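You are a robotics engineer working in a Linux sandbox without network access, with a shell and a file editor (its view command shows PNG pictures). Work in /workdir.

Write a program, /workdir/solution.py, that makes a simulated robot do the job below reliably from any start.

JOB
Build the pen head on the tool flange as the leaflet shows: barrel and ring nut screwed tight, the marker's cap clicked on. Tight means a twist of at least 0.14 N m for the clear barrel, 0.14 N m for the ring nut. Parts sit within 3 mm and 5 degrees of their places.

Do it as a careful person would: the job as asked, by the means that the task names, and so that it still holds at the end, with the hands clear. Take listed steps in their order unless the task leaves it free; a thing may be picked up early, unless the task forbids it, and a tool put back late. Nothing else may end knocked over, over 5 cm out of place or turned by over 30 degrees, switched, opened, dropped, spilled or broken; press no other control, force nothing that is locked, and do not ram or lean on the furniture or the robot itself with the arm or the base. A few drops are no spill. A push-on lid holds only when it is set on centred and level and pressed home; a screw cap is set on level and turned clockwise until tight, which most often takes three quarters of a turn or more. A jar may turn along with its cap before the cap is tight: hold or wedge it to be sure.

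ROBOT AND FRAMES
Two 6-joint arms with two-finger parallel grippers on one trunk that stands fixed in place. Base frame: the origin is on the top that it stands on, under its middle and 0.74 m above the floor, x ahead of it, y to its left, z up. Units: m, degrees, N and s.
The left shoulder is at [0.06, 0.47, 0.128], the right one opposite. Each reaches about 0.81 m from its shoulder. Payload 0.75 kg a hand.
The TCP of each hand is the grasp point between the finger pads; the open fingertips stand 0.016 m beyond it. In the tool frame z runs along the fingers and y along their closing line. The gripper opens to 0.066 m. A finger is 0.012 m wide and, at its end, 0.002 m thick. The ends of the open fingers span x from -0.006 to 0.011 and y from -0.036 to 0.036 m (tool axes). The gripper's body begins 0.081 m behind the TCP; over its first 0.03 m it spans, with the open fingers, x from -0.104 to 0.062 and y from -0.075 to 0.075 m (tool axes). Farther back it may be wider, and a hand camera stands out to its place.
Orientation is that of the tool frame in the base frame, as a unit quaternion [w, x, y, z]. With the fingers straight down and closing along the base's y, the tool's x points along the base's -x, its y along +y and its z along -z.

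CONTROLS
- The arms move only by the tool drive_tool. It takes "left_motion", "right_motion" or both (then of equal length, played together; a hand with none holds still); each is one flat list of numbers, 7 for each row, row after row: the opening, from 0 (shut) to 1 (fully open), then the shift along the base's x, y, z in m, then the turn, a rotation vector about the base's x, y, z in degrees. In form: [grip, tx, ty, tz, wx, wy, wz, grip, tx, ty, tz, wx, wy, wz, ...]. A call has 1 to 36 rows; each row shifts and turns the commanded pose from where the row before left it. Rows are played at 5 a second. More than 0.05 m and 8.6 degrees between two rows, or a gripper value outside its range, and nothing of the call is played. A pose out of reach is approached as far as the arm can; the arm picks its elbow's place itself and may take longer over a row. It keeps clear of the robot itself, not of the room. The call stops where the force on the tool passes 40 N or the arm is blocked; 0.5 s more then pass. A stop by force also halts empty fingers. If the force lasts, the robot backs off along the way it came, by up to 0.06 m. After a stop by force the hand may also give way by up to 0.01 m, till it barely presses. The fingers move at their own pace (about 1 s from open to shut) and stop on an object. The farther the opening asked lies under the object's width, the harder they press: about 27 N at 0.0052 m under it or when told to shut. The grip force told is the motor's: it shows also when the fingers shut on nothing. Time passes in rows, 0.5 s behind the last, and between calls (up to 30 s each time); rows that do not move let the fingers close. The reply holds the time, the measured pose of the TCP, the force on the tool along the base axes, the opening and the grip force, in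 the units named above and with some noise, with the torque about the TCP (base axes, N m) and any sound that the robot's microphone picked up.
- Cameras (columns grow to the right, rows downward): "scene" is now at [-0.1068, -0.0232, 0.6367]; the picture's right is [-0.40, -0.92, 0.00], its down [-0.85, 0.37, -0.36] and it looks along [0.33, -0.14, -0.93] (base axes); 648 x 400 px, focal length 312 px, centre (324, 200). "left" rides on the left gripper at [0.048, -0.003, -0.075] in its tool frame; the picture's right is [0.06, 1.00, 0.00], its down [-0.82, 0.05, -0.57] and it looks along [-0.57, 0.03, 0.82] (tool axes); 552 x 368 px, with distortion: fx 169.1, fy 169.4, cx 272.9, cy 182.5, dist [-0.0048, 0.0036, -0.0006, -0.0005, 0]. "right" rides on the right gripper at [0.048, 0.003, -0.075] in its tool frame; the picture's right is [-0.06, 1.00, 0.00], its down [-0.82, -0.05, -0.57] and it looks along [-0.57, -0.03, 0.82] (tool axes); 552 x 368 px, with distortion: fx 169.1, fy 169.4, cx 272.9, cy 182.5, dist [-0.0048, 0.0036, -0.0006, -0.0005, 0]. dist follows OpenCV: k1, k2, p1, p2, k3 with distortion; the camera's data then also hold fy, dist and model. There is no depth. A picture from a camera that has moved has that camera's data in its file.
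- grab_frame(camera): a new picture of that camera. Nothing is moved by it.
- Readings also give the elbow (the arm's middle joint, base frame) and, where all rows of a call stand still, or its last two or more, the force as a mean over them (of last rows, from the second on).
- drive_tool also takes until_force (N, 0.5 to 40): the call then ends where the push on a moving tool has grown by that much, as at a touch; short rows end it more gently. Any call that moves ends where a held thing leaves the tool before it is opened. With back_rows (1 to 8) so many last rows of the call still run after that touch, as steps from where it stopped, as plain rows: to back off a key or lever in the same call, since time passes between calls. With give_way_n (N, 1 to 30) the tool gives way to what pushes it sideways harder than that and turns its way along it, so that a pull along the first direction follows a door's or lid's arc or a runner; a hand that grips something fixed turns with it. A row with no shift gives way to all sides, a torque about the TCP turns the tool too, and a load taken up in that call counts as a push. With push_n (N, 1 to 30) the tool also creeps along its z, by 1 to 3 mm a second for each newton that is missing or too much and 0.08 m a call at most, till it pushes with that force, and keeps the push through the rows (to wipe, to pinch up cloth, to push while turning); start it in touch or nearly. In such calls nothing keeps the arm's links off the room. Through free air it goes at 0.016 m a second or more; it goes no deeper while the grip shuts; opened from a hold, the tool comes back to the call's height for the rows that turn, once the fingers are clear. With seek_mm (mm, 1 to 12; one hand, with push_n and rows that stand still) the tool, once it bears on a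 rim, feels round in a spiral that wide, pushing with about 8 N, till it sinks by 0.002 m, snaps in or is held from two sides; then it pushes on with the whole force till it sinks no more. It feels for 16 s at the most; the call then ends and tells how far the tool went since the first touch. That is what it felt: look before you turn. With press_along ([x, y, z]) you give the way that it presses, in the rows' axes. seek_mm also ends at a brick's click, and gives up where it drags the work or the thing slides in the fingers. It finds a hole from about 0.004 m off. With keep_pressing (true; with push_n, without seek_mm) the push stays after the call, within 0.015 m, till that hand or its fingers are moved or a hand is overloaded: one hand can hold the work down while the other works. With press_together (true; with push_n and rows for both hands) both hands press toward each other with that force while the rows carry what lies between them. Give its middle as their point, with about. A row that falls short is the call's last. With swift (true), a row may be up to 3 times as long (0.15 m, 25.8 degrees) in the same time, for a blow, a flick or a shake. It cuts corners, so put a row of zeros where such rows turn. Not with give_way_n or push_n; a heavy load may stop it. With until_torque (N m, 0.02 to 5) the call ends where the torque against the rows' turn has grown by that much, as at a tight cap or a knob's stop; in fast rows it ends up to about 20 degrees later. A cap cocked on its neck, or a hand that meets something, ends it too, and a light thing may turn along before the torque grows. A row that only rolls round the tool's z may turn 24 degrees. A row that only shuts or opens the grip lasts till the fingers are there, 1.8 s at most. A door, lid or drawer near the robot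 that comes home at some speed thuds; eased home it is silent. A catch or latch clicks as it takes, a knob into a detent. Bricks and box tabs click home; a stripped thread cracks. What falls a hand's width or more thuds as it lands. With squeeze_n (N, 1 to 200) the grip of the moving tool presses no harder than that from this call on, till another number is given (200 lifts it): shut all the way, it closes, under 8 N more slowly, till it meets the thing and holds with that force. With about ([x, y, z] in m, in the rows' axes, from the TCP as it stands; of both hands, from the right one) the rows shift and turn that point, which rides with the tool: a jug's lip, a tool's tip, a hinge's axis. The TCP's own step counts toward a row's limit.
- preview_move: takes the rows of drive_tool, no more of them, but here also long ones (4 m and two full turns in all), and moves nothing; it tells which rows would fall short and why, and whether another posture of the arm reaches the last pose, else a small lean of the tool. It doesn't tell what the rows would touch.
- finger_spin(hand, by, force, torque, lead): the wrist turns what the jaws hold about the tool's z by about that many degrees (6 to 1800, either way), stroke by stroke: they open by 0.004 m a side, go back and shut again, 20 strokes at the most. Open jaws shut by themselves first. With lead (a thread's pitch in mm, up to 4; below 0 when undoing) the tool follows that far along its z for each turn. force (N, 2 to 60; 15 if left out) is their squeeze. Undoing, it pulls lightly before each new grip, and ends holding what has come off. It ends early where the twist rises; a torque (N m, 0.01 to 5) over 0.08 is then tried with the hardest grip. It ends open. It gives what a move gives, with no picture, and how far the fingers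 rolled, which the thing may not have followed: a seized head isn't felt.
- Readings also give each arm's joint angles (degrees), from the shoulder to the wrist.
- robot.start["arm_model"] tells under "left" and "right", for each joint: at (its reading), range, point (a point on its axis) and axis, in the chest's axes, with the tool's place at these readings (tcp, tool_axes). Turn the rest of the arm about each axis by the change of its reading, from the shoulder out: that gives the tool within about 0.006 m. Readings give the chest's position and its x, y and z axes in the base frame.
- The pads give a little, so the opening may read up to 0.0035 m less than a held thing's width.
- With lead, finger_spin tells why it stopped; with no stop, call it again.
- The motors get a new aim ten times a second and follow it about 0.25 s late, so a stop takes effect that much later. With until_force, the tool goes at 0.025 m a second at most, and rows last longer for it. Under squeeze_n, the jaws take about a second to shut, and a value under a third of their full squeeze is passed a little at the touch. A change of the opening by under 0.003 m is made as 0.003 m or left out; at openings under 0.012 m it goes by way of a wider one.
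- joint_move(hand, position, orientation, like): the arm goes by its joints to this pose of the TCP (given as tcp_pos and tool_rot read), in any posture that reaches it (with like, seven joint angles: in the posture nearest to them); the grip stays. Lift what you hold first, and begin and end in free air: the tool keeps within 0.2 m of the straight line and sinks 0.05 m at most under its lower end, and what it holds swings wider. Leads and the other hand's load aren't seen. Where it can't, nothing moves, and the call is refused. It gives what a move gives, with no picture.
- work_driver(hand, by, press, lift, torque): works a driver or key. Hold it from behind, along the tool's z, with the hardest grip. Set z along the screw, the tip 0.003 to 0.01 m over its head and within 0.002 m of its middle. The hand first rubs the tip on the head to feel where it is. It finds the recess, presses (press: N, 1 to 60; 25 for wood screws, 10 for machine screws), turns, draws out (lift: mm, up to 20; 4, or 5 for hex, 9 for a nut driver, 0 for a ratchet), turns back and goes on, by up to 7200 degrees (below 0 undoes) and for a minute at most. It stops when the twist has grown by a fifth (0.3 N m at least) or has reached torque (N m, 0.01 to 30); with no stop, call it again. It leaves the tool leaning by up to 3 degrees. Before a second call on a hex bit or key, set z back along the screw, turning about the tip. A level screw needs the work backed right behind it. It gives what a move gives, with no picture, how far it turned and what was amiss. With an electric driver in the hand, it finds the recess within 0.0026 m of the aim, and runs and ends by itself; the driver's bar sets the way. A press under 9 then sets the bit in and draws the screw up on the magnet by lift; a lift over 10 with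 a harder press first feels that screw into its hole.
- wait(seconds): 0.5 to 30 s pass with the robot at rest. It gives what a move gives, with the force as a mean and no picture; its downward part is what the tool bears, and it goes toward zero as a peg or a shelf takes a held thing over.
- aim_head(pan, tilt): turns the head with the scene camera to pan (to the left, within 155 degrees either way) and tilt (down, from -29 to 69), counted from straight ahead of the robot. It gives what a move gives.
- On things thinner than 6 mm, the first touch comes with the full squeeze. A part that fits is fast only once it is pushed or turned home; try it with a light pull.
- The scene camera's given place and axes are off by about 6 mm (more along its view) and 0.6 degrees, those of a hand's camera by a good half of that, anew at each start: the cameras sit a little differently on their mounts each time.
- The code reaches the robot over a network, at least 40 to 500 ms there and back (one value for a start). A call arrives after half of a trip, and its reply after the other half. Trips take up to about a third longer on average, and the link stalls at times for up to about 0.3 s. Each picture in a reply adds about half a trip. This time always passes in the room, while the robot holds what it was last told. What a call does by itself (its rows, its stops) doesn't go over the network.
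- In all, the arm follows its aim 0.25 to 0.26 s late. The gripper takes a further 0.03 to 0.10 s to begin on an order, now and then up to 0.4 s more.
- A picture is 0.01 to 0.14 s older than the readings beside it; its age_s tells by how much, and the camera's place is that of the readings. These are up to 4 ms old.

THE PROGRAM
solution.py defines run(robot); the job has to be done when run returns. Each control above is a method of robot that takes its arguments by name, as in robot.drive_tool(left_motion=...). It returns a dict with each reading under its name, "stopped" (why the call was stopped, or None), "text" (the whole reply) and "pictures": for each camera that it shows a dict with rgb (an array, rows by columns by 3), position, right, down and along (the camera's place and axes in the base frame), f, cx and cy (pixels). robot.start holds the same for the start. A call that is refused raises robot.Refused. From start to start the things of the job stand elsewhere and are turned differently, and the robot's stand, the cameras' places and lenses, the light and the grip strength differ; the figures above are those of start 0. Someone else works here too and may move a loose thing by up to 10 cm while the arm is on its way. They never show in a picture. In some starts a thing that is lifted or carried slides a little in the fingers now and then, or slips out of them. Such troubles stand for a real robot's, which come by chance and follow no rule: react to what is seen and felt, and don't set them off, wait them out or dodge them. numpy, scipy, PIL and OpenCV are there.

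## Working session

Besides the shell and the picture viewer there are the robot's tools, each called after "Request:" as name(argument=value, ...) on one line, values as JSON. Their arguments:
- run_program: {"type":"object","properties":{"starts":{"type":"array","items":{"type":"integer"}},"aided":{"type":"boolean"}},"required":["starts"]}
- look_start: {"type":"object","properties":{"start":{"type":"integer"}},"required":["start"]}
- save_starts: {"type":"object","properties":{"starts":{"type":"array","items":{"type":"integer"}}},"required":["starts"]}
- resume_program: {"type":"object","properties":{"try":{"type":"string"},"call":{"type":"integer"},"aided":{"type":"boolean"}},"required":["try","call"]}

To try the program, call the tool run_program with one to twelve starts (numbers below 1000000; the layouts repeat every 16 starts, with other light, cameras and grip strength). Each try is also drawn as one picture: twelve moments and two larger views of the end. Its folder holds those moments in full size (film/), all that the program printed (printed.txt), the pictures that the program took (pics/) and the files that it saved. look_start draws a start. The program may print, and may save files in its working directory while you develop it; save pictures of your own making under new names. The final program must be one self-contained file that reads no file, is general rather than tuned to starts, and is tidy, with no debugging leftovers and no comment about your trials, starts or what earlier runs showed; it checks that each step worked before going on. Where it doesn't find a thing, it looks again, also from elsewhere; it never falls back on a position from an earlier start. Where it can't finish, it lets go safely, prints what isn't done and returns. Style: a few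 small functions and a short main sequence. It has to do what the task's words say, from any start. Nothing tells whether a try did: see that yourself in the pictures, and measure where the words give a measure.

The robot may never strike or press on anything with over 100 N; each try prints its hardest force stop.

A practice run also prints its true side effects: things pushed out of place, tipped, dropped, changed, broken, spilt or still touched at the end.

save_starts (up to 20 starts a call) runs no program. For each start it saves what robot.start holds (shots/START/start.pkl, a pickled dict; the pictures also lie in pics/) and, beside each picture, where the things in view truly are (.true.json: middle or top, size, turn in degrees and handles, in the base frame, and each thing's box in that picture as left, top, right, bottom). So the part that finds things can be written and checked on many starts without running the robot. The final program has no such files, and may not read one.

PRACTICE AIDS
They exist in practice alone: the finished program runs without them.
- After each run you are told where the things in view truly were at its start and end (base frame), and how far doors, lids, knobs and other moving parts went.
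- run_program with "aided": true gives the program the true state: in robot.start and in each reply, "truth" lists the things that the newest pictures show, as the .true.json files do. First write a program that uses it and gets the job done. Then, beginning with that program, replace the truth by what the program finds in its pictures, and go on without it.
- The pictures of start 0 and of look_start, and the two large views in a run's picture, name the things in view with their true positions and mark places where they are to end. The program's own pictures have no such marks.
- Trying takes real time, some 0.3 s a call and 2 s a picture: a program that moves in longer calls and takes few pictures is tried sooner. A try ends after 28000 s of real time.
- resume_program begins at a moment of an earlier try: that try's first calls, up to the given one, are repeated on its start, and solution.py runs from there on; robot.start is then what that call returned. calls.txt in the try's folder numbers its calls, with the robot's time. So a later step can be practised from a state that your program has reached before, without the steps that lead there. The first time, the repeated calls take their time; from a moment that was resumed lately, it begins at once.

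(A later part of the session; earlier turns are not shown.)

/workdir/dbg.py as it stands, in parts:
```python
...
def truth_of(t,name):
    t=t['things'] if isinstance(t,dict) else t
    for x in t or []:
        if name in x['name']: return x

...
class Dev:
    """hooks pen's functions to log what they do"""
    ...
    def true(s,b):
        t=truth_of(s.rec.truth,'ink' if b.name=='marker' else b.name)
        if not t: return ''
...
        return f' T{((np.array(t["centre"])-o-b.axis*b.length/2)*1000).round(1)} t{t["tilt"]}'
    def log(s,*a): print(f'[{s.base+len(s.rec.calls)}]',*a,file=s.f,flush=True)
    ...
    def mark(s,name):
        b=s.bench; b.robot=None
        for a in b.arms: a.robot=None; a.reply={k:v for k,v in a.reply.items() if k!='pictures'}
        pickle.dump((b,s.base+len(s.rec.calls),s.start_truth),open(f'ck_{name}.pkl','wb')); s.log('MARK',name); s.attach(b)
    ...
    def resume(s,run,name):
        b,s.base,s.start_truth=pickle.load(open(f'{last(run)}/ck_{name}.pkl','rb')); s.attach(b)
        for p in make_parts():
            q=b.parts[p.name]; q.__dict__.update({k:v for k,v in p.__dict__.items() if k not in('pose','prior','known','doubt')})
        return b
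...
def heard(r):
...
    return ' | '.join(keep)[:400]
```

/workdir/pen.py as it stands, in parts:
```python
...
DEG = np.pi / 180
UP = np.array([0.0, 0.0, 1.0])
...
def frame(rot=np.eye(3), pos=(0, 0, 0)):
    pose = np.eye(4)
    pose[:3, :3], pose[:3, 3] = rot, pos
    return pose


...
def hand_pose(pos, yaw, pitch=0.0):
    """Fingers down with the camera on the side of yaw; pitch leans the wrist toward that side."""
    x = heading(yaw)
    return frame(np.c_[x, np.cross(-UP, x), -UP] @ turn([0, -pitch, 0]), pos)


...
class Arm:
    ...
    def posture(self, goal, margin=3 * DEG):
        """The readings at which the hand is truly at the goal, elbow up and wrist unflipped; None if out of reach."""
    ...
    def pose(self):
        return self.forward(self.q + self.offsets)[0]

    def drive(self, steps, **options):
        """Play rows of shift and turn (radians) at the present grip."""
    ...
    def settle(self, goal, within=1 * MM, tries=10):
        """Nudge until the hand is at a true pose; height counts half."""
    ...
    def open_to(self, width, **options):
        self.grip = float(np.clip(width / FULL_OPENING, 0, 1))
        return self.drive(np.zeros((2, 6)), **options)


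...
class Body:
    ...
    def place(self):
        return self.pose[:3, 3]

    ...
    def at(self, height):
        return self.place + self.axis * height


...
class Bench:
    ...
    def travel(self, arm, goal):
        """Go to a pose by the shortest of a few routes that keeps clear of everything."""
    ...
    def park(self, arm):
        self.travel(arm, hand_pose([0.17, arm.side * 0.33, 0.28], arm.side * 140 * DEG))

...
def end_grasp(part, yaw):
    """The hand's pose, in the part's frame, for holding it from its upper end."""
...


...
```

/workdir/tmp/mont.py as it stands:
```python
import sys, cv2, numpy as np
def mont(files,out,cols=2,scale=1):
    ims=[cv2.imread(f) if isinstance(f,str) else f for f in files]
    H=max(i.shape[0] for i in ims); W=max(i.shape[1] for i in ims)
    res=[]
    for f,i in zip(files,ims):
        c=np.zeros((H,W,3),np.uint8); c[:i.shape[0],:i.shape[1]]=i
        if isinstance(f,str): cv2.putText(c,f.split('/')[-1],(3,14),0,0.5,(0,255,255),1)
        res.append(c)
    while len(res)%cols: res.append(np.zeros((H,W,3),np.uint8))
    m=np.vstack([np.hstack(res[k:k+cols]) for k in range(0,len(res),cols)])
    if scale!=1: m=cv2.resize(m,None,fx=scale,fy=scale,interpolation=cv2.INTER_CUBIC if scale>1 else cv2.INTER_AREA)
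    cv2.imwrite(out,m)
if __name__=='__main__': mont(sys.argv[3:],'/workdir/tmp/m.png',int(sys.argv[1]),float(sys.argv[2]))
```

```bash
cd /workdir && cat src/f_bench.py src/g_hands.py
```

```text
# ---------------------------------------------------------------- the bench

def fill(xs, ys, zs, pitch=15):
    return np.array(list(itertools.product(*[np.linspace(a, b, int((b - a) / pitch) + 2) for a, b in (xs, ys, zs)]))) * MM


PALM_POINTS = np.vstack([fill(*np.c_[solid.corners.min(0), solid.corners.max(0)] / MM) for solid in PALM])
PALM_POINTS = PALM_POINTS[(PALM_POINTS[:, 2] > -0.14) | (np.hypot(*PALM_POINTS[:, :2].T) < 0.043)]


def finger_points(width):
    ends = np.array([solid.corners.reshape(3, 4, 3) for solid in fingers(width)])
    return np.vstack([np.linspace(ends[:, k], ends[:, k + 1], count).reshape(-1, 3) for k, count in ((0, 12), (1, 4))])


def distance(points, bodies):
    """How far each point is at least from all of these bodies."""
    nearest = np.full(len(points), np.inf)
    for body in bodies:
        local = apply(inverse(body.pose), points)
        for solid in body.solids:
            nearest = np.minimum(nearest, (local @ solid.faces[:, :3].T + solid.faces[:, 3]).max(1))
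    return nearest


def raised(pose, height):
    return moved(pose, UP * max(height - pose[2, 3], 0))


class Bench:
    """The two arms and what is known to be around them."""

    def __init__(self, robot):
        self.robot = robot
        self.arms = [Arm(robot, 'left'), Arm(robot, 'right')]
        self.parts = {part.name: part for part in make_parts()}
        self.fixtures = [Body(TRUNK, frame())]
        self.flange = self.stand = None
        self.built = []

    def other(self, arm):
        return self.arms[arm is self.arms[0]]

    def hand(self, arm, pose=None):
        return Body(PALM + fingers(arm.width), arm.pose if pose is None else pose)

    def things(self, *without):
        for arm in self.arms:
            if arm.load:
                arm.load.pose = arm.pose @ arm.hold
        return self.fixtures + [part for part in self.parts.values() if part.known and part not in without]

    def overview(self):
        picture = self.robot.grab_frame(camera='scene')['pictures']['scene']
        return View(picture, camera_pose(picture))

    def room(self, arm, poses, bodies, width=None, floor=-1.0):
        """The least room left around the hand and its load at these poses; the palm needs more than the fingers."""
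        near = finger_points(arm.width if width is None else width)
        if arm.load:
            near = np.vstack([near, apply(arm.hold, arm.load.corners[::4])])
        needs = np.r_[np.zeros(len(near)), np.full(len(PALM_POINTS), 8 * MM)]
        clouds = [apply(pose, np.vstack([near, PALM_POINTS])) for pose in poses]
        return min((np.minimum(distance(cloud, bodies), cloud[:, 2] - floor) - needs).min() for cloud in clouds)

    def route_room(self, arm, route, bodies):
        postures = [arm.q] + [arm.posture(pose) for pose in route]
        if any(q is None for q in postures):
            return -np.inf
        poses = [pose for a, b in zip(postures, postures[1:]) for pose in arm.way(a + arm.offsets, b + arm.offsets, 0.02)]
        return self.room(arm, poses, bodies, floor=0.02)

    def travel(self, arm, goal):
        """Go to a pose by the shortest of a few routes that keeps clear of everything."""
        start, bodies = arm.pose, self.things(arm.load) + [self.hand(self.other(arm))]
        enough = min(25 * MM, self.room(arm, [start, goal], bodies, floor=0.02) - 2 * MM)
        routes = [[goal]]
        for height in (0.14, 0.19, 0.23, 0.27):
            up, over = raised(start, height), raised(goal, height)
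            hub = hand_pose([0.15, arm.side * 0.25, max(up[2, 3], over[2, 3])], arm.side * 90 * DEG)
            routes += [[up, over, goal], [up, hub, over, goal]]
        rooms = []
        for route in routes:
            rooms.append(self.route_room(arm, route, bodies))
            if rooms[-1] >= enough:
                break
        if max(rooms) < min(enough, 0):
            raise Trouble(f'no free way for the {arm.name} hand')
        for pose in routes[np.argmax(rooms)]:
            if np.abs(pose_gap(pose, arm.pose)).max() > 5 * MM and arm.move(pose)['stopped']:
                raise Trouble(f'the {arm.name} hand was stopped: {arm.reply["stopped"]}')

    def park(self, arm):
        self.travel(arm, hand_pose([0.17, arm.side * 0.33, 0.28], arm.side * 140 * DEG))

    def survey(self):
        """Find the fixtures, calibrate the arms on the flange and find the parts."""
        for arm in self.arms:
            arm.move(raised(moved(arm.pose, [-0.03, 0, 0]), 0.28))
            self.park(arm)
        view = self.overview()
        self.flange = find_fixture(view, FLANGE, (0.14, 0, 0), (100, 160, 0), self.fixtures)
        if self.flange.support < 0.5:
            raise Trouble('the flange is not in sight')
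        for solids, middle, spans in ((STAND, (0.14, -0.2, 0), (100, 120, 0)), (LEAFLET, (0.25, 0, 0), (90, 150, 0))):
            self.fixtures.append(find_fixture(view, solids, middle, spans, [self.flange, *self.fixtures]))
        self.stand = self.fixtures[1]
        seen_at = self.flange.place
        calibrate(self.arms, self.flange)
        self.skew = self.flange.place - seen_at
        for body in self.fixtures[1:]:
            body.pose = moved(body.pose, self.skew)
        self.fixtures.append(self.flange)
        for name, slot in (('marker', (0, 0.03, 0.004)), ('cap', (0, -0.03, 0.034))):
            self.parts[name].pose, self.parts[name].known = frame(pos=apply(self.stand.pose, slot)), True
        self.locate_loose()

    def locate_loose(self):
        view = self.overview()
        view.pose = moved(view.pose, self.skew)
        for name in ('nut', 'barrel', 'plunger', 'bush', 'spring'):
            part = self.parts[name]
            if part not in self.built:
                found = spot(view, part, self.things(part))
                part.known = bool(found)
                if found:
                    part.pose = found[0][1]


# ---------------------------------------------------------------- picking

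PAD_MIDDLE = 2 * MM
FINGERTIP = 17 * MM
PLAY = 14 * MM


def end_grasp(part, yaw):
    """The hand's pose, in the part's frame, for holding it from its upper end."""
    return hand_pose(UP * (part.pinch + FINGERTIP) - heading(yaw) * PAD_MIDDLE, yaw)


def grasps(part):
    if part.axis[2] > 0.9:
        return [part.pose @ end_grasp(part, yaw) for yaw in np.arange(0, 360, 15) * DEG]
    middle, yaw = part.at(part.length / 2), np.arctan2(part.axis[1], part.axis[0])
    place = np.r_[middle[:2], max(middle[2] - 6 * MM, 2 * MM) + FINGERTIP]
    return [hand_pose(place - heading(way) * PAD_MIDDLE, way) for way in (yaw, yaw + np.pi)]


def over(grasp, part):
    """The pose straight above a grasp in which the fingertips are well clear of the part."""
    return raised(grasp, apply(part.pose, part.corners)[:, 2].max() + FINGERTIP + 30 * MM)


def choose_grasp(bench, part, arms):
    """The arm and pose with the most room and the least turn of the wrist."""
    options = []
    for arm, grasp in itertools.product(arms, grasps(part)):
        q = arm.posture(grasp)
        if q is not None and arm.posture(over(grasp, part)) is not None:
            room = bench.room(arm, [grasp, over(grasp, part)], bench.things(part), part.waist + PLAY)
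            reach = np.linalg.norm(grasp[:3, 3] - arm.shoulder)
            options.append((min(room, 20 * MM) - 2 * MM * abs(q[5]) - 0.03 * reach, room, arm, grasp))
    if not options:
        raise Trouble(f'the {part.name} is out of reach')
    return max(options, key=lambda option: option[0])[2:]


def refine(bench, view, part):
    """Find a part that rests near where it is thought to be in a hand's picture."""
    others = bench.things(part)
    if part.place[2] > 0.003 and part.axis[2] > 0.9:
        slide([view], part, others, (12, 12, 0), 1)
    else:
        found = [pair for pair in spot(view, part, others, 3) if pair[0] > 0.4]
        if not found:
            return False
        part.pose = found[0][1]
    upright = abs(part.axis[2]) > 0.9
    fit([view], [part.believe(part.pose, (3, 3, 1.5) if upright else 2, 0.3 if upright else (4, 4, 0))], others)
    return part.support > 0.4


def pick(bench, part):
    arm, grasp = choose_grasp(bench, part, bench.arms)
    arm.open_to(part.waist + PLAY, squeeze_n=200)
    bench.travel(arm, over(grasp, part))
    if not refine(bench, arm.look(), part):
        raise Trouble(f'the {part.name} is not where it was seen')
    arm, grasp = choose_grasp(bench, part, [arm])
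    bench.travel(arm, over(grasp, part))
    arm.settle(moved(over(grasp, part), -20 * MM * UP), 1.5 * MM)
    refine(bench, arm.look(), part)
    arm, grasp = choose_grasp(bench, part, [arm])
    arm.move(grasp, 8 * MM)
    arm.settle(grasp, 0.8 * MM)
    arm.open_to(0)
    if abs(arm.width - part.waist + MM) > 3.5 * MM:
        raise Trouble(f'the fingers missed the {part.name}')
    arm.load, arm.hold = part, inverse(arm.pose) @ part.pose
    arm.hold[1, 3] -= apply(arm.hold, UP * part.pinch)[1]
    glide(arm, moved(grasp, UP * 45 * MM), 10 * MM)
    return arm


def glide(arm, goal, stride):
    """Move in short steps, steering back to the straight line at each."""
    start = arm.pose
    count = int(np.linalg.norm(goal[:3, 3] - start[:3, 3]) / stride) + 1
    for k in range(count):
        gap = pose_gap(goal, arm.pose)
        gap[2] -= (goal[2, 3] - start[2, 3]) * (1 - (k + 1) / count)
        arm.nudge(gap)


def choose_meeting(bench, giver):
    """Where the giving hand shows the upper end of its load, and how the other hand takes that end."""
    part, taker, bodies, options = giver.load, bench.other(giver), bench.things(giver.load), []
    for aside, roll in itertools.product((0.09, 0.04), np.arange(0, 360, 15) * DEG):
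        give = hand_pose(bench.flange.place + [0.02, aside, 0.21], giver.side * 90 * DEG, 45 * DEG) @ frame(turn(UP * roll))
        shown = give @ giver.hold
        if shown[2, 2] < 0.6 or not giver.can(give):
            continue
        for yaw in np.arange(0, 360, 30) * DEG:
            take = shown @ end_grasp(part, yaw)
            poses = [take, moved(take, shown[:3, 2] * 0.05)]
            if all(map(taker.can, poses)):
                room = min(bench.room(taker, poses, bodies + [bench.hand(giver, give)], part.waist + PLAY),
                           bench.room(giver, [give], bodies))
                turned = abs(taker.posture(take)[5])
                options.append((min(room, 15 * MM) + 0.005 * shown[2, 2] + 0.02 * aside - 0.002 * turned, give, yaw))
    if not options:
        raise Trouble(f'no way to hand the {part.name} over')
    return max(options, key=lambda option: option[0])[1:]


def hand_over(bench, giver):
    """Pass a part that was picked up lying to the other hand, which holds it from its upper end."""
    part, taker = giver.load, bench.other(giver)
    give, yaw = choose_meeting(bench, giver)
    taker.open_to(part.waist + PLAY, squeeze_n=200)
    bench.travel(giver, give)

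    def take(short):
        return giver.pose @ giver.hold @ frame(pos=UP * short) @ end_grasp(part, yaw)

    bench.travel(taker, take(0.05))
    for short in (0.05, 0.03):
        taker.settle(take(short), 1 * MM)
        views = [taker.look(), giver.look()]
        views[1].believe(views[1].pose, 1.5, 1)
        others = [bench.hand(arm) for arm in bench.arms]
        part.pose = giver.pose @ giver.hold
        slide(views[:1], part, others, (6, 6, 6), 1)
        fit(views, [part.believe(part.pose, 3, (3, 3, 0))], others)
        giver.hold = inverse(giver.pose) @ part.pose
    taker.move(take(0), 8 * MM)
    taker.settle(take(0), 0.8 * MM)
    taker.open_to(0)
    if abs(taker.width - part.waist + MM) > 3.5 * MM:
        raise Trouble(f'the fingers missed the {part.name}')
    taker.load, taker.hold, giver.load = part, inverse(taker.pose) @ giver.pose @ giver.hold, None
    giver.open_to(part.waist + 2 * PLAY)
    giver.move(giver.pose @ frame(pos=-0.07 * UP), 15 * MM)
    bench.park(giver)
    return taker


# ---------------------------------------------------------------- setting parts in

def choose_stance(bench, arm, hover, seat):
    """The holding hand's pose at the hover place, and a pose from which the other hand can watch."""
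    helper, bodies, options = bench.other(arm), bench.things(arm.load), []
    now = np.arctan2(arm.pose[1, 0], arm.pose[0, 0])
    for rank, yaw in enumerate((150, 180, 135, 210, 30, 0)):
        poses = [moved(arm.putting(place), rotation=UP * (arm.side * yaw * DEG - now), about=place) for place in (hover, seat)]
        if all(arm.posture(pose) is not None for pose in poses) and bench.room(arm, poses[:1], bodies) > 0:
            break
    else:
        raise Trouble(f'no room to set the {arm.load.name} in')
    bodies = bodies + [bench.hand(arm, pose) for pose in poses]
    for bearing, away, above in itertools.product((90, 75, 105, 60, 120), (0.09, 0.11, 0.13, 0.15), (0.03, 0.06, 0.09)):
        bearing = helper.side * bearing * DEG
        pose = hand_pose(hover + heading(bearing) * away + UP * above, bearing, 35 * DEG)
        if helper.can(pose):
            room = bench.room(helper, [pose], bodies, FULL_OPENING, floor=0.04)
            options.append((3 * min(room, 15 * MM) - away - 0.2 * abs(above - 0.06) - 0.02 * abs(np.cos(bearing)), room, pose))
    best = max(options, key=lambda option: option[0], default=(0, -1))
    if best[1] < 0:
        raise Trouble(f'no place from which to watch the {arm.load.name}')
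    return poses[0], best[2]


def measure(bench, arm, loose=(), span=5):
    """Look with both hands; update how the load is held and where these other parts are."""
    part, views = arm.load, [hand.look() for hand in (arm, bench.other(arm))]
    hands = [bench.hand(hand) for hand in bench.arms]
    for view in views:
        view.believe(view.pose, 0.7, 0.4)
    others = bench.things(part, *loose) + hands
    fit(views, [bench.flange], [part, *loose, *others], reaches=(3, 2))
    slide(views, part, [*loose, *others], (span, span, span), 1)
    part.believe(part.pose, 2, (3, 3, 0) if part.length > 0.04 else (0.2, 0.2, 0))
    for body in loose:
        body.believe(body.pose, (1.5, 1.5, 1), (1.5, 1.5, 0))
    fit(views, [bench.flange, part, *loose], [body for body in others if body is not bench.flange], reaches=(3, 2, 1.5, 1.5))
    arm.hold = inverse(arm.pose) @ part.pose
    return views


def line_up(bench, arm, target, loose=()):
    """Bring the load's lower end just over a target, which is a function as it may be seen to be elsewhere."""
    part, helper = arm.load, bench.other(arm)
    hover, watch = choose_stance(bench, arm, target() + 15 * MM * UP, bench.flange.at(part.seat))
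    helper.open_to(FULL_OPENING)
    bench.travel(arm, hover)
    bench.travel(helper, watch)
    measure(bench, arm, loose)
    for height in (8, 3, 3, 3):
        arm.settle(arm.putting(target() + height * MM * UP), 0.5 * MM)
        measure(bench, arm, loose, 2)
        if height == 3 and np.linalg.norm((part.place - target())[:2]) < 0.7 * MM:
            break


def let_go(bench, arm):
    part = arm.load
    part.pose, arm.load = arm.pose @ arm.hold, None
    arm.open_to(part.waist + PLAY)
    top = max(body.at(body.length)[2] for body in [part, *bench.built])
    glide(arm, raised(arm.pose, top + FINGERTIP + 15 * MM), 15 * MM)
```

```bash
cd /workdir && cat dbg.py solution.py
```

```text
import sys; sys.path[:0]=['/workdir','/workdir/tmp']
import pen, pickle, numpy as np, cv2, glob
from pen import *
from mont import mont
np.set_printoptions(suppress=True,linewidth=200,precision=2)
def last(pat='*'): return sorted(glob.glob('/workdir/runs/'+pat))[-1]
def draw(v,pts=(),box=None,size=450,text=''):
    pts=[p for p in pts if len(p)]
    if box is None:
        allp=np.vstack(pts); lo,hi=allp.min(0),allp.max(0); c=(lo+hi)/2; h=(hi-lo).max()/2*1.15+6
    else: c=np.array(box[:2]); h=box[2]
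    s=size/(2*h); M=np.array([[s,0,size/2-c[0]*s],[0,s,size/2-c[1]*s]])
    im=cv2.warpAffine(np.ascontiguousarray(np.clip(v.image,0,255).astype(np.uint8)[:,:,::-1]),M,(size,size),flags=cv2.INTER_CUBIC)
    cols=[(0,0,255),(0,255,0),(255,255,0),(255,0,255),(0,255,255),(255,0,0)]
    for k,p in enumerate(pts):
        for q in (p-c)*s+size/2:
            if np.all(np.abs(q)<1e4): cv2.circle(im,(int(q[0]*8),int(q[1]*8)),8,cols[k%len(cols)],-1,cv2.LINE_AA,3)
    cv2.putText(im,text,(3,14),0,0.45,(0,255,255),1)
    return im
def show(v,bodies,others=(),**k):
    return draw(v,[v.project(o.world) for o in outlines([v],bodies,[*bodies,*others])],**k)
class Rec:
    """records every picture with the state of the arms"""
    def __init__(s,robot): s.robot=robot; s.start=robot.start; s.Refused=robot.Refused; s.pics=[]; s.calls=[]; s.truth=robot.start.get('truth'); s.arms=[]; s.tag=''
    def __getattr__(s,n):
        f=getattr(s.robot,n)
        def g(**k):
            r=f(**k); s.calls.append((n,{a:b for a,b in k.items()},{a:b for a,b in r.items() if a not in('pictures',)},s.tag))
            if r.get('truth'): s.truth=r['truth']
            if n=='grab_frame': s.pics.append(dict(call=len(s.calls),cam=k['camera'],pic=r['pictures'][k['camera']],truth=r.get('truth'),tag=s.tag,arms={a.name:dict(pose=a.pose,mount=a.mount,width=a.width,q=a.q) for a in s.arms}))
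            return r
        return g
    def save(s,**extra): pickle.dump(dict(pics=s.pics,calls=s.calls,start=s.start,**extra),open('log.pkl','wb'))
class FakeArm:
    def __init__(s,d): s.__dict__.update(d)
def view_of(p):
    if p['cam']=='scene': return View(p['pic'],camera_pose(p['pic']))
    a=FakeArm(p['arms'][p['cam']]); return View(p['pic'],a.pose@a.mount,a)
def truth_of(t,name):
    t=t['things'] if isinstance(t,dict) else t
    for x in t or []:
        if name in x['name']: return x

import os, time, traceback, copy
class Dev:
    """hooks pen's functions to log what they do"""
    def __init__(s,robot,overlays=True):
        s.rec=Rec(robot); s.f=open('out.txt','w'); s.n=0; s.base=0; s.depth=[]; os.makedirs('ov',exist_ok=True); s.bench=None; s.fits=[]
        fit0=pen.__dict__.setdefault('fit_plain',pen.fit)
        def fit(views,bodies,others=(),**k):
            named=[b for b in bodies if hasattr(b,'name')]
            if named: before=([ (v.pose,v.prior,v.doubt) for v in views],[(getattr(b,'name',None),b.pose,b.prior,b.doubt) for b in bodies])
            seen=fit0(views,bodies,others,**k)
            if named and overlays:
                s.n+=1; ims=[]
                for v in views:
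                    c=np.vstack([v.project(apply(b.pose,b.corners)) for b in named]); c=np.clip(c,0,[552,368]); lo,hi=c.min(0),c.max(0)
                    O=[o for o in seen if o.view is v]; px=[v.project(o.world) for o in O]; ok=[o.trust*(np.abs(o.misses())<0.8)>0.5 for o in O]
                    good=np.vstack([p[k] for p,k in zip(px,ok)]+[np.zeros((0,2))]); bad=np.vstack([p[~k] for p,k in zip(px,ok)]+[np.full((1,2),-999.)])
                    im=draw(v,[bad,good],box=(*(lo+hi)/2,(hi-lo).max()*0.6+10),size=300)[::-1,::-1].copy()
                    cv2.putText(im,f'{s.n} {s.depth[-1] if s.depth else ""} {named[0].name}',(3,14),0,0.45,(0,255,255),1); ims.append(im)
                cv2.imwrite(f'ov/{s.n:03d}.png',np.hstack(ims))
                s.log(f'  fit{s.n}',*[f'{b.name} s{b.support:.2f} {s.rel(b)}{s.true(b)}' for b in named],*[f'flange s{b.support:.2f}' for b in bodies if b not in named])
                s.fits.append(dict(n=s.n,pics=list(range(len(s.rec.pics)-len(views),len(s.rec.pics))),before=before,after=[b.pose for b in bodies],views=[v.pose for v in views],others=[(b.solids if not hasattr(b,'name') else b.name,b.pose) for b in others],step=s.depth[-1:] ))
            return seen
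        pen.fit=fit
    def rel(s,b):
        o=s.bench.flange.place
        return f'{((b.place-o)*1000).round(1)} ax{(np.degrees(b.axis[:2])).round(1)}'
    def true(s,b):
        t=truth_of(s.rec.truth,'ink' if b.name=='marker' else b.name)
        if not t: return ''
        m=truth_of(s.start_truth,'ink'); o=np.array([0.118,m['centre'][1]+0.17,0])
        return f' T{((np.array(t["centre"])-o-b.axis*b.length/2)*1000).round(1)} t{t["tilt"]}'
    def log(s,*a): print(f'[{s.base+len(s.rec.calls)}]',*a,file=s.f,flush=True)
    def trace(s,*names):
        for n in names:
            owner=pen
            if '.' in n: c,n=n.split('.'); owner=getattr(pen,c)
            def wrap(f,n):
                def g(*a,**k):
                    s.depth.append(n); s.rec.tag=n; s.log(n,*[getattr(x,'name','') for x in a])
                    try: return f(*a,**k)
                    except Trouble as e: s.log('  TROUBLE in',n,':',e); raise
                    finally: s.depth.pop()
                return g
            setattr(owner,n,wrap(getattr(owner,n),n))
    def new(s):
        s.start_truth=s.rec.start.get('truth'); s.bench=Bench(s.rec); s.rec.arms=s.bench.arms; return s.bench
    def mark(s,name):
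        b=s.bench; b.robot=None
        for a in b.arms: a.robot=None; a.reply={k:v for k,v in a.reply.items() if k!='pictures'}
        pickle.dump((b,s.base+len(s.rec.calls),s.start_truth),open(f'ck_{name}.pkl','wb')); s.log('MARK',name); s.attach(b)
    def attach(s,b):
        b.robot=s.rec; s.bench=b; s.rec.arms=b.arms
        for a in b.arms: a.robot=s.rec
    def resume(s,run,name):
        b,s.base,s.start_truth=pickle.load(open(f'{last(run)}/ck_{name}.pkl','rb')); s.attach(b)
        for p in make_parts():
            q=b.parts[p.name]; q.__dict__.update({k:v for k,v in p.__dict__.items() if k not in('pose','prior','known','doubt')})
        return b
    def run(s,go):
        try: go(s)
        except Exception: s.log(traceback.format_exc())
        finally: s.rec.save(fits=s.fits)
    def shot(s,*cams):
        for c in cams: s.rec.grab_frame(camera=c)
        s.log('truth',*[f"{t['name'].split()[-1]}{t['centre']}t{t['tilt']}y{t['yaw']}" for t in s.rec.truth if 'leaf' not in t['name']])
def lower(d,arm,place,stride=5*MM,quiet=False):
    for k in range(int((apply(arm.pose,arm.hold[:3,3])[2]-place[2])/stride)+2):
        gap=pose_gap(arm.putting(place),arm.pose)
        if not quiet: d.log('   gap',(gap[:3]*1000).round(1),np.degrees(gap[3:5]).round(1),arm.reply[arm.name+'_force'],heard(arm.reply))
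        if gap[2]>-0.7*MM: break
        gap[2]=max(gap[2],-stride); arm.nudge(gap)
def heard(r):
    keep=[l for l in r['text'].split('\n') if not l.startswith(('clock','left_','right_','chest','head','truth','right joints','left joints'))]
    return ' | '.join(keep)[:400]
import sys; sys.path.insert(0,'/workdir')
from dbg import *
def run(robot): Dev(robot).run(go)
def go(d):
    d.trace('pick','line_up','let_go','hand_over')
    b=d.resume('014*','marker'); P=b.parts; F=b.flange; L,R=b.arms; M=P['marker']; M.pose=frame(pos=F.at(0.0607))
    b.park(R)
    arm=pen.pick(b,P['bush']); d.shot('right'); d.mark('bush_up')
    pen.line_up(b,arm,lambda:M.at(0.128),[M]); d.mark('bush_over')
    lower(d,arm,F.at(0.127)); measure(b,arm,[P['barrel']],2); d.mark('bush_in')
    lower(d,arm,F.at(0.110),0.003); measure(b,arm,[P['barrel']],2); d.mark('bush_down')
    pen.let_go(b,arm); b.built.append(P['bush']); d.shot('left','right'); b.park(b.other(arm)); b.park(arm); d.mark('bush')
    arm=pen.pick(b,P['nut']); d.shot('right'); d.mark('nut_up')
    pen.line_up(b,arm,lambda:M.at(0.128),[M]); d.mark('nut_over')
    lower(d,arm,F.at(0.135),0.008); measure(b,arm,[P['barrel']],2); d.mark('nut_in')
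    lower(d,arm,F.at(0.112),0.003); measure(b,arm,[P['barrel']],2); d.mark('nut_down')
```

```bash
cd /workdir && ls runs runs/015_start12 runs/015_start12/film && tail -40 runs/015_start12/out.txt && cat shots/12/pics/*scene*.true.json | head -c 3500; ls start0 start0/pics
```

```text
runs:
002_start1
003_start0
004_start0
004_start4
005_start3
006_start3
007_start3
008_start12
009_start12
010_start12
011_start12
012_start12
013_start12
014_start12
015_start12

runs/015_start12:
calls.txt
ck_bush.pkl
ck_bush_down.pkl
ck_bush_in.pkl
ck_bush_over.pkl
ck_bush_up.pkl
ck_nut_down.pkl
ck_nut_in.pkl
ck_nut_over.pkl
ck_nut_up.pkl
film
film.png
log.pkl
out.txt
ov
pics
printed.txt
solution.py

runs/015_start12/film:
00_498s.png
01_525s.png
02_525s.png
03_553s.png
04_585s.png
05_585s.png
06_616s.png
07_616s.png
08_649s.png
09_684s.png
10_684s.png
11_715s.png
[575]    gap [ 0.6  0.4 -7.5] [-0.  -0.1] [0.4, 5.8, 0.9] 
[576]    gap [ 0.6  0.4 -5.1] [-0.3 -0. ] [0.0, 2.0, 1.6] 
[577]    gap [ 0.8  0.  -2.2] [ 0.1 -0. ] [-0.6, 0.6, 2.1] 
[578]    gap [ 0.8 -0.1 -2.1] [ 0.1 -0. ] [-1.6, -3.1, 5.4] 
[579]    gap [ 0.8 -0.1 -2.1] [0.2 0. ] [-1.9, -3.7, 7.7] 
[582]   fit7 bush s0.69 [ -0.2  -0.1 111.7] ax[-0.   0.2] T[ -1.  -1. 114.] t0 barrel s0.94 [ 0.5  0.2 22.2] ax[-0.3  0.2] T[-0.7 -0.2 22. ] t0 flange s0.96
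[582] MARK bush_down
[582] let_go  right
[591] truth spring[0.116, -0.03, 0.044]t0y118.0 plunger[0.117, -0.031, 0.068]t0y-79.0 marker[0.117, -0.031, 0.126]t0y-136.0 bush[0.117, -0.03, 0.122]t0y-162.0 barrel[0.117, -0.03, 0.072]t0y43.0 nut[0.022, -0.096, 0.01]t0y87.0 cap[0.148, -0.26, 0.057]t0y-90.0
[593] MARK bush
[593] pick  nut
[597]   fit8 nut s0.85 [-95.5 -66.1  -1.6] ax[-0.1 -0.2] T[-96. -66.  -0.] t0
[600]   fit9 nut s0.91 [-95.7 -65.9  -2.2] ax[-0.1 -0.3] T[-96.  -65.9  -0. ] t0
[608] truth spring[0.116, -0.03, 0.044]t0y118.0 plunger[0.117, -0.031, 0.068]t0y-79.0 marker[0.117, -0.031, 0.126]t0y-136.0 bush[0.117, -0.03, 0.122]t0y-162.0 barrel[0.117, -0.03, 0.072]t0y43.0 nut[0.023, -0.093, 0.058]t1y86.0 cap[0.148, -0.26, 0.057]t0y-90.0
[608] MARK nut_up
[608] line_up  right  
[616]   fit10 nut s0.84 [ -1.6  -2.5 200.4] ax[-0.1 -0. ] T[ -2.  -3. 203.] t0 marker s0.77 [-0.   0.5 57. ] ax[ 0.  -1.9] T[-1.   1.1 62. ] t0 flange s0.98
[628]   fit11 nut s0.83 [  0.4  -4.1 191.9] ax[-0.2  0. ] T[  0.  -5. 195.] t1 marker s0.78 [ 0.2  0.6 56.8] ax[-0.1 -1.7] T[-0.9  0.9 62. ] t0 flange s0.99
[634]   fit12 nut s0.83 [  0.2  -3.5 187.9] ax[-0.  0.] T[  0.  -4. 191.] t1 marker s0.77 [ 0.1  0.7 56.8] ax[ 0.  -1.9] T[-1.   1.1 62. ] t0 flange s0.99
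[634] MARK nut_over
[634]    gap [ -0.2   3.5 -52.9] [0. 0.] [-1.2, -5.9, -1.7] 
[635]    gap [ -0.5   0.1 -46.2] [-0.3  0.1] [-0.2, 0.1, 2.0] 
[636]    gap [ -0.2   0.5 -37.6] [ 0.3 -0. ] [-0.1, 0.6, 2.3] 
[637]    gap [ -0.9   0.  -28.4] [0.2 0.1] [0.3, 1.7, 1.7] 
[638]    gap [  0.2   0.7 -17.7] [ 0.3 -0.1] [0.3, 6.1, 0.9] 
[639]    gap [ 0.3  1.  -9.2] [ 0.2 -0.2] [1.3, 4.7, 1.8] 
[640]    gap [ 0.2  0.6 -0.5] [-0.2 -0. ] [0.1, 2.0, 0.9] 
[642]   fit13 nut s0.79 [  0.4  -0.3 135.7] ax[-0.1 -0.3] T[  0.  -1. 138.] t1 barrel s0.94 [ 0.6  0.2 22.5] ax[-0.3  0.5] T[-0.7 -0.5 22. ] t0 flange s0.99
[642] MARK nut_in
[642]    gap [ -0.4   0.4 -23.7] [-0.3  0.1] [0.1, 2.0, 0.9] 
[643]    gap [ -0.1   1.  -21.8] [-0.2  0.1] [0.6, 1.2, 1.9] 
[644]    gap [ -0.1   1.5 -15.9] [ 0.8 -0.1] [-0.4, -3.1, -0.2] 
[645]    gap [ -0.5  -0.1 -12. ] [ 0.3 -0. ] [0.8, 4.7, 0.5] 
[646]    gap [ 0.5  0.1 -6. ] [ 0.1 -0.1] [0.8, 6.1, 0.8] 
[647]    gap [ 0.5  0.  -4.5] [-0.5  0.1] [1.5, 6.6, 4.8] 
[648]    gap [ 0.5  0.  -4.5] [-0.5  0.1] [-0.4, -1.4, 2.7] 
[649]    gap [ 0.5 -0.2 -4.5] [-0.3  0. ] [-0.3, -3.8, 6.3] 
[650]    gap [ 0.5 -0.3 -4.5] [-0.2 -0.2] [0.7, 1.2, 11.3] 
[653]   fit14 nut s0.78 [ -0.1   0.6 116.5] ax[ 0.1 -0.2] T[ -1.   0. 119.] t0 barrel s0.93 [ 0.5  0.3 22.7] ax[-0.3  0.1] T[-0.7 -0.1 22. ] t0 flange s0.99
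[653] MARK nut_down
{"time_s": 0.0, "things": [{"name": "long spring", "centre": [0.103, 0.12, 0.012], "size": [0.017, 0.016, 0.024], "yaw": 70.0, "tilt": 0, "foot_top_z": [0.0, 0.024], "box": [279, 205, 288, 216]}, {"name": "brass plunger", "centre": [-0.037, 0.196, 0.012], "size": [0.021, 0.021, 0.024], "yaw": -159.0, "tilt": 0, "foot_top_z": [0.0, 0.024], "box": [225, 266, 239, 278]}, {"name": "purple ink marker", "centre": [0.147, -0.2, 0.068], "size": [0.013, 0.013, 0.128], "yaw": -90.0, "tilt": 0, "foot_top_z": [0.004, 0.132], "box": [435, 189, 459, 212]}, {"name": "guide bush", "centre": [0.066, -0.181, 0.008], "size": [0.029, 0.029, 0.016], "yaw": -101.0, "tilt": 0, "foot_top_z": [0.0, 0.016], "box": [418, 240, 433, 255]}, {"name": "clear barrel", "centre": [0.074, 0.207, 0.017], "size": [0.036, 0.036, 0.1], "yaw": 46.0, "tilt": 92, "foot_top_z": [-0.003, 0.037], "box": [221, 196, 260, 241]}, {"name": "ring nut", "centre": [0.022, -0.096, 0.01], "size": [0.04, 0.04, 0.02], "yaw": 87.0, "tilt": 0, "foot_top_z": [0.0, 0.02], "box": [372, 252, 393, 274]}, {"name": "purple marker cap", "centre": [0.148, -0.26, 0.057], "size": [0.015, 0.017, 0.046], "yaw": -90.0, "tilt": 0, "foot_top_z": [0.034, 0.08], "box": [465, 201, 482, 216]}, {"name": "leaflet", "centre": [0.339, -0.045, 0.133], "size": [0.42, 0.193, 0.265], "yaw": -91.0, "tilt": 0, "foot_top_z": [0.0, 0.265], "box": [273, 0, 524, 178]}]}start0:
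pics

start0/pics:
000_left.json
000_left.png
000_right.json
000_right.png
000_scene.json
000_scene.png
```

View /workdir/start0/pics/000_scene.png

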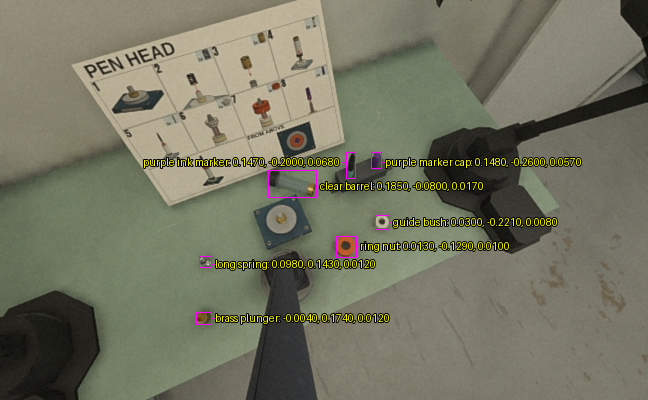

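```bash
cd /workdir && cat runs/013_start12/solution.py; tail -60 runs/013_start12/out.txt; python3 -c "
import json,glob
for k in range(16):
    t=json.load(open(glob.glob(f'shots/{k}/pics/*scene*.true.json')[0]))
    print(k,[(x['name'],x['size'][2]) for x in t['things']])
"; cat runs/015_start12/printed.txt | head -30
```

```text
import sys; sys.path.insert(0,'/workdir')
from dbg import *
def run(robot): Dev(robot).run(go)
def go(d):
    b=d.resume('011*','barrel_down'); d.base=366; P=b.parts; F=b.flange; L,R=b.arms; arm=R; part=P['barrel']
    arm.load=None; arm.open_to(0.044); L.take(arm.reply); part.pose=frame(pos=F.at(0.022))
    def st():
        d.rec.grab_frame(camera='left'); t=truth_of(d.rec.truth,'barrel'); return f"z{t['centre'][2]} y{t['yaw']}"
    for stroke in range(9):
        g=part.pose@end_grasp(part,-95*DEG); g=moved(g,g[:3,0]*0.001)
        arm.drive([np.r_[0,0,0,UP*(arm.q[5]-arm.posture(g)[5])/8]]*8); arm.settle(g); arm.open_to(0); q0=arm.q[5]; d.log('stroke',arm.width,st())
        r=arm.drive([np.r_[0,0,0,-UP*10*DEG]]*15,until_torque=0.12); d.log(f'  got {(arm.q[5]-q0)/DEG:.1f} m {r["right_moment"][2]}',r['stopped'],heard(r),st())
        if r['stopped']:
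            d.mark('snug')
            for k in range(25):
                r=arm.drive([np.r_[0,0,0,-UP*2*DEG]]+[np.zeros(6)]*2); m=r['right_moment'][2]
                d.log(f'  cmd {2*(k+1)} got {(arm.q[5]-q0)/DEG:.1f} m {m} f {r["right_force"]}',st(),heard(r))
                if abs(m)>1.2: break
            break
        arm.open_to(0.044)
    arm.open_to(0.044); d.log(st())
[373] stroke 0.0286 z0.074 y40.0
[375]   got 151.9 m 0.08 None  z0.073 y-110.0
[383] stroke 0.0286 z0.073 y-110.0
[385]   got 151.4 m 0.1 None  z0.072 y100.0
[394] stroke 0.0287 z0.072 y100.0
[396]   got 45.0 m -0.26 stopped in row 6 (right hand): the torque grew by the amount asked; the commanded pose is now the measured one stopped in row 6 (right hand): the torque grew by the amount asked; the commanded pose is now the measured one z0.072 y56.0
[396] MARK snug
[398]   cmd 2 got 45.5 m 0.27 f [0.8, 0.9, 2.0] z0.072 y55.0 
[400]   cmd 4 got 47.6 m 0.33 f [0.2, 0.8, 1.8] z0.072 y53.0 
[402]   cmd 6 got 49.5 m 0.3 f [0.0, 0.7, 0.6] z0.072 y51.0 
[404]   cmd 8 got 51.5 m 0.31 f [0.8, 1.1, 2.8] z0.072 y49.0 
[406]   cmd 10 got 53.5 m 0.31 f [0.8, 0.8, 3.1] z0.072 y47.0 
[408]   cmd 12 got 55.4 m 0.33 f [0.5, 0.4, 2.0] z0.072 y46.0 
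[410]   cmd 14 got 57.6 m 0.31 f [0.6, 0.8, 0.4] z0.072 y44.0 
[412]   cmd 16 got 59.1 m 0.5 f [0.8, 0.5, 0.6] z0.072 y43.0 
[414]   cmd 18 got 61.9 m 0.49 f [1.4, 0.9, 3.1] z0.072 y43.0 
[416]   cmd 20 got 63.3 m 0.46 f [1.1, -0.4, 0.3] z0.072 y43.0 
[418]   cmd 22 got 65.4 m 0.42 f [1.1, -0.3, 1.5] z0.072 y43.0 
[420]   cmd 24 got 67.7 m 0.37 f [1.0, 1.0, 1.9] z0.072 y43.0 
[422]   cmd 26 got 69.9 m 0.39 f [0.9, 0.0, -0.2] z0.072 y43.0 
[424]   cmd 28 got 72.1 m 0.3 f [1.0, 0.4, 0.8] z0.072 y43.0 
[426]   cmd 30 got 73.6 m 0.32 f [0.7, 0.5, 1.7] z0.072 y43.0 
[428]   cmd 32 got 76.4 m 0.3 f [1.6, 1.0, 0.5] z0.072 y43.0 
[430]   cmd 34 got 78.2 m 0.29 f [0.9, 0.5, 1.0] z0.072 y43.0 
[432]   cmd 36 got 80.1 m 0.23 f [1.9, -2.2, -1.2] z0.072 y43.0 
[434]   cmd 38 got 82.3 m 0.17 f [0.3, -2.7, -0.5] z0.072 y43.0 
[436]   cmd 40 got 84.8 m 0.19 f [1.3, -1.3, 0.2] z0.072 y43.0 
[438]   cmd 42 got 85.9 m 0.41 f [1.5, -2.5, 0.4] z0.072 y43.0 
[440]   cmd 44 got 87.7 m 0.49 f [0.6, 1.6, 5.0] z0.072 y43.0 
[442]   cmd 46 got 90.2 m 0.48 f [1.6, 2.1, 5.7] z0.072 y43.0 
[444]   cmd 48 got 92.4 m 0.44 f [0.6, -1.8, 1.5] z0.072 y43.0 
[446]   cmd 50 got 93.7 m 0.45 f [2.0, 1.1, 4.8] z0.072 y43.0 
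[448] z0.072 y43.0
0 [('long spring', 0.024), ('brass plunger', 0.024), ('purple ink marker', 0.128), ('guide bush', 0.016), ('clear barrel', 0.1), ('ring nut', 0.02), ('purple marker cap', 0.046)]
1 [('long spring', 0.024), ('brass plunger', 0.024), ('purple ink marker', 0.128), ('guide bush', 0.016), ('clear barrel', 0.1), ('ring nut', 0.02), ('purple marker cap', 0.046)]
2 [('long spring', 0.024), ('brass plunger', 0.024), ('purple ink marker', 0.128), ('guide bush', 0.016), ('clear barrel', 0.1), ('ring nut', 0.02), ('purple marker cap', 0.046), ('leaflet', 0.265)]
3 [('long spring', 0.024), ('brass plunger', 0.024), ('purple ink marker', 0.128), ('guide bush', 0.016), ('clear barrel', 0.1), ('ring nut', 0.02), ('purple marker cap', 0.046), ('leaflet', 0.265)]
4 [('long spring', 0.024), ('brass plunger', 0.024), ('purple ink marker', 0.128), ('guide bush', 0.016), ('clear barrel', 0.1), ('ring nut', 0.02), ('purple marker cap', 0.046), ('leaflet', 0.265)]
5 [('long spring', 0.024), ('brass plunger', 0.024), ('purple ink marker', 0.128), ('guide bush', 0.016), ('clear barrel', 0.1), ('ring nut', 0.02), ('purple marker cap', 0.046), ('leaflet', 0.265)]
6 [('long spring', 0.024), ('brass plunger', 0.024), ('purple ink marker', 0.128), ('guide bush', 0.016), ('clear barrel', 0.1), ('ring nut', 0.02), ('purple marker cap', 0.046), ('leaflet', 0.265)]
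7 [('long spring', 0.024), ('brass plunger', 0.024), ('purple ink marker', 0.128), ('guide bush', 0.016), ('clear barrel', 0.1), ('ring nut', 0.02), ('purple marker cap', 0.046), ('leaflet', 0.265)]
8 [('long spring', 0.024), ('brass plunger', 0.024), ('purple ink marker', 0.128), ('guide bush', 0.016), ('clear barrel', 0.1), ('ring nut', 0.02), ('purple marker cap', 0.046), ('leaflet', 0.265)]
9 [('long spring', 0.024), ('brass plunger', 0.024), ('purple ink marker', 0.128), ('guide bush', 0.016), ('clear barrel', 0.1), ('ring nut', 0.02), ('purple marker cap', 0.046), ('leaflet', 0.265)]
10 [('long spring', 0.024), ('brass plunger', 0.024), ('purple ink marker', 0.128), ('guide bush', 0.016), ('clear barrel', 0.1), ('ring nut', 0.02), ('purple marker cap', 0.046), ('leaflet', 0.265)]
11 [('long spring', 0.024), ('brass plunger', 0.024), ('purple ink marker', 0.128), ('guide bush', 0.016), ('clear barrel', 0.1), ('ring nut', 0.02), ('purple marker cap', 0.046)]
12 [('long spring', 0.024), ('brass plunger', 0.024), ('purple ink marker', 0.128), ('guide bush', 0.016), ('clear barrel', 0.1), ('ring nut', 0.02), ('purple marker cap', 0.046), ('leaflet', 0.265)]
13 [('long spring', 0.024), ('brass plunger', 0.024), ('purple ink marker', 0.128), ('guide bush', 0.016), ('clear barrel', 0.1), ('ring nut', 0.02), ('purple marker cap', 0.046), ('leaflet', 0.265)]
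14 [('long spring', 0.024), ('brass plunger', 0.024), ('purple ink marker', 0.128), ('guide bush', 0.016), ('clear barrel', 0.1), ('ring nut', 0.02), ('purple marker cap', 0.046)]
15 [('long spring', 0.024), ('brass plunger', 0.024), ('purple ink marker', 0.128), ('guide bush', 0.016), ('clear barrel', 0.1), ('ring nut', 0.02), ('purple marker cap', 0.046), ('leaflet', 0.265)]
```

```bash
cd /workdir && cat > solution.py <<'EOF'
import sys; sys.path.insert(0,'/workdir')
from dbg import *
def run(robot): Dev(robot).run(go)
def go(d):
    b=d.resume('015*','nut_down'); P=b.parts; F=b.flange; L,R=b.arms; arm=R; part=P['nut']
    d.log('limits',np.degrees(arm.limits),np.degrees(arm.q))
    part.pose=arm.pose@arm.hold; z0=part.place[2]
    def st():
        d.rec.grab_frame(camera='left'); t=truth_of(d.rec.truth,'nut'); u=truth_of(d.rec.truth,'barrel'); m=truth_of(d.rec.truth,'marker') or truth_of(d.rec.truth,'ink'); return f"nut {t['centre']} y{t['yaw']} t{t['tilt']} barrel y{u['yaw']} marker {m['centre']}"
    d.log(st())
    arm.load=None; arm.open_to(0.054); d.log(st()); b.park(L); b.travel(L,hand_pose(F.at(0.16)+[0,0.16,0],90*DEG,35*DEG))
    total=0
    for stroke in range(12):
        part.pose=frame(pos=F.at(z0-min(total/360*0.0015,0.006)))
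        g=part.pose@end_grasp(part,-95*DEG)
        n=int(abs(arm.q[5]-arm.posture(g)[5])/(20*DEG))+1
        arm.drive([np.r_[0,0,0,UP*(arm.q[5]-arm.posture(g)[5])/n]]*n); arm.settle(g); arm.open_to(0,squeeze_n=200); q0=arm.q[5]; d.log('stroke',arm.width,st())
        r=arm.drive([np.r_[0,0,0,-UP*10*DEG]]*15,until_torque=0.12); d.log(f'  got {(arm.q[5]-q0)/DEG:.1f} m {r["right_moment"][2]} f {r["right_force"]}',r['stopped'],heard(r),st())
        total+=(arm.q[5]-q0)/DEG
        if r['stopped']:
            d.mark('snug')
            for k in range(20):
                r=arm.drive([np.r_[0,0,0,-UP*2*DEG]]+[np.zeros(6)]*2); m=r['right_moment'][2]
                d.log(f'  cmd {2*(k+1)} got {(arm.q[5]-q0)/DEG:.1f} m {m} f {r["right_force"]}',st(),heard(r))
                if abs(m)>1.2: break
            break
        arm.open_to(0.054)
    arm.open_to(0.054); d.log(st()); part.pose=frame(pos=F.at(0.112)); b.built.append(part); d.mark('nut')
EOF
```

```text
(no output)
```

Request:
resume_program(try="015_start12", call=653, aided=true)

```text
start 12: the program ran to its end; ended at 860 s after 127 calls; force stops 0; side effects: none; picture: runs/016_start12/film.png
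truly, at the start (base frame, m): long spring middle [0.103, 0.12, 0.012], turned 70.0 degrees; brass plunger middle [-0.037, 0.196, 0.012], turned -159.0 degrees; purple ink marker middle [0.147, -0.2, 0.068], turned -90.0 degrees; guide bush middle [0.066, -0.181, 0.008], turned -101.0 degrees; clear barrel middle [0.074, 0.207, 0.017], turned 46.0 degrees; ring nut middle [0.022, -0.096, 0.01], turned 87.0 degrees; purple marker cap middle [0.148, -0.26, 0.057], turned -90.0 degrees; leaflet middle [0.339, -0.045, 0.133], turned -91.0 degrees
truly, at the end (base frame, m): long spring middle [0.116, -0.03, 0.044], turned 118.0 degrees; brass plunger middle [0.117, -0.031, 0.068], turned -79.0 degrees; purple ink marker middle [0.117, -0.031, 0.126], turned -136.0 degrees; guide bush middle [0.117, -0.03, 0.122], turned -162.0 degrees; clear barrel middle [0.117, -0.03, 0.072], turned 43.0 degrees; ring nut middle [0.117, -0.03, 0.125], turned 41.0 degrees; purple marker cap middle [0.148, -0.26, 0.057], turned -90.0 degrees; leaflet middle [0.339, -0.045, 0.133], turned -91.0 degrees
truly, parts that move: light switch rocker turns from -7 (shut) to 7 (open) degrees: 7 at the start, 7 to 7 on the way, 7 at the end
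```

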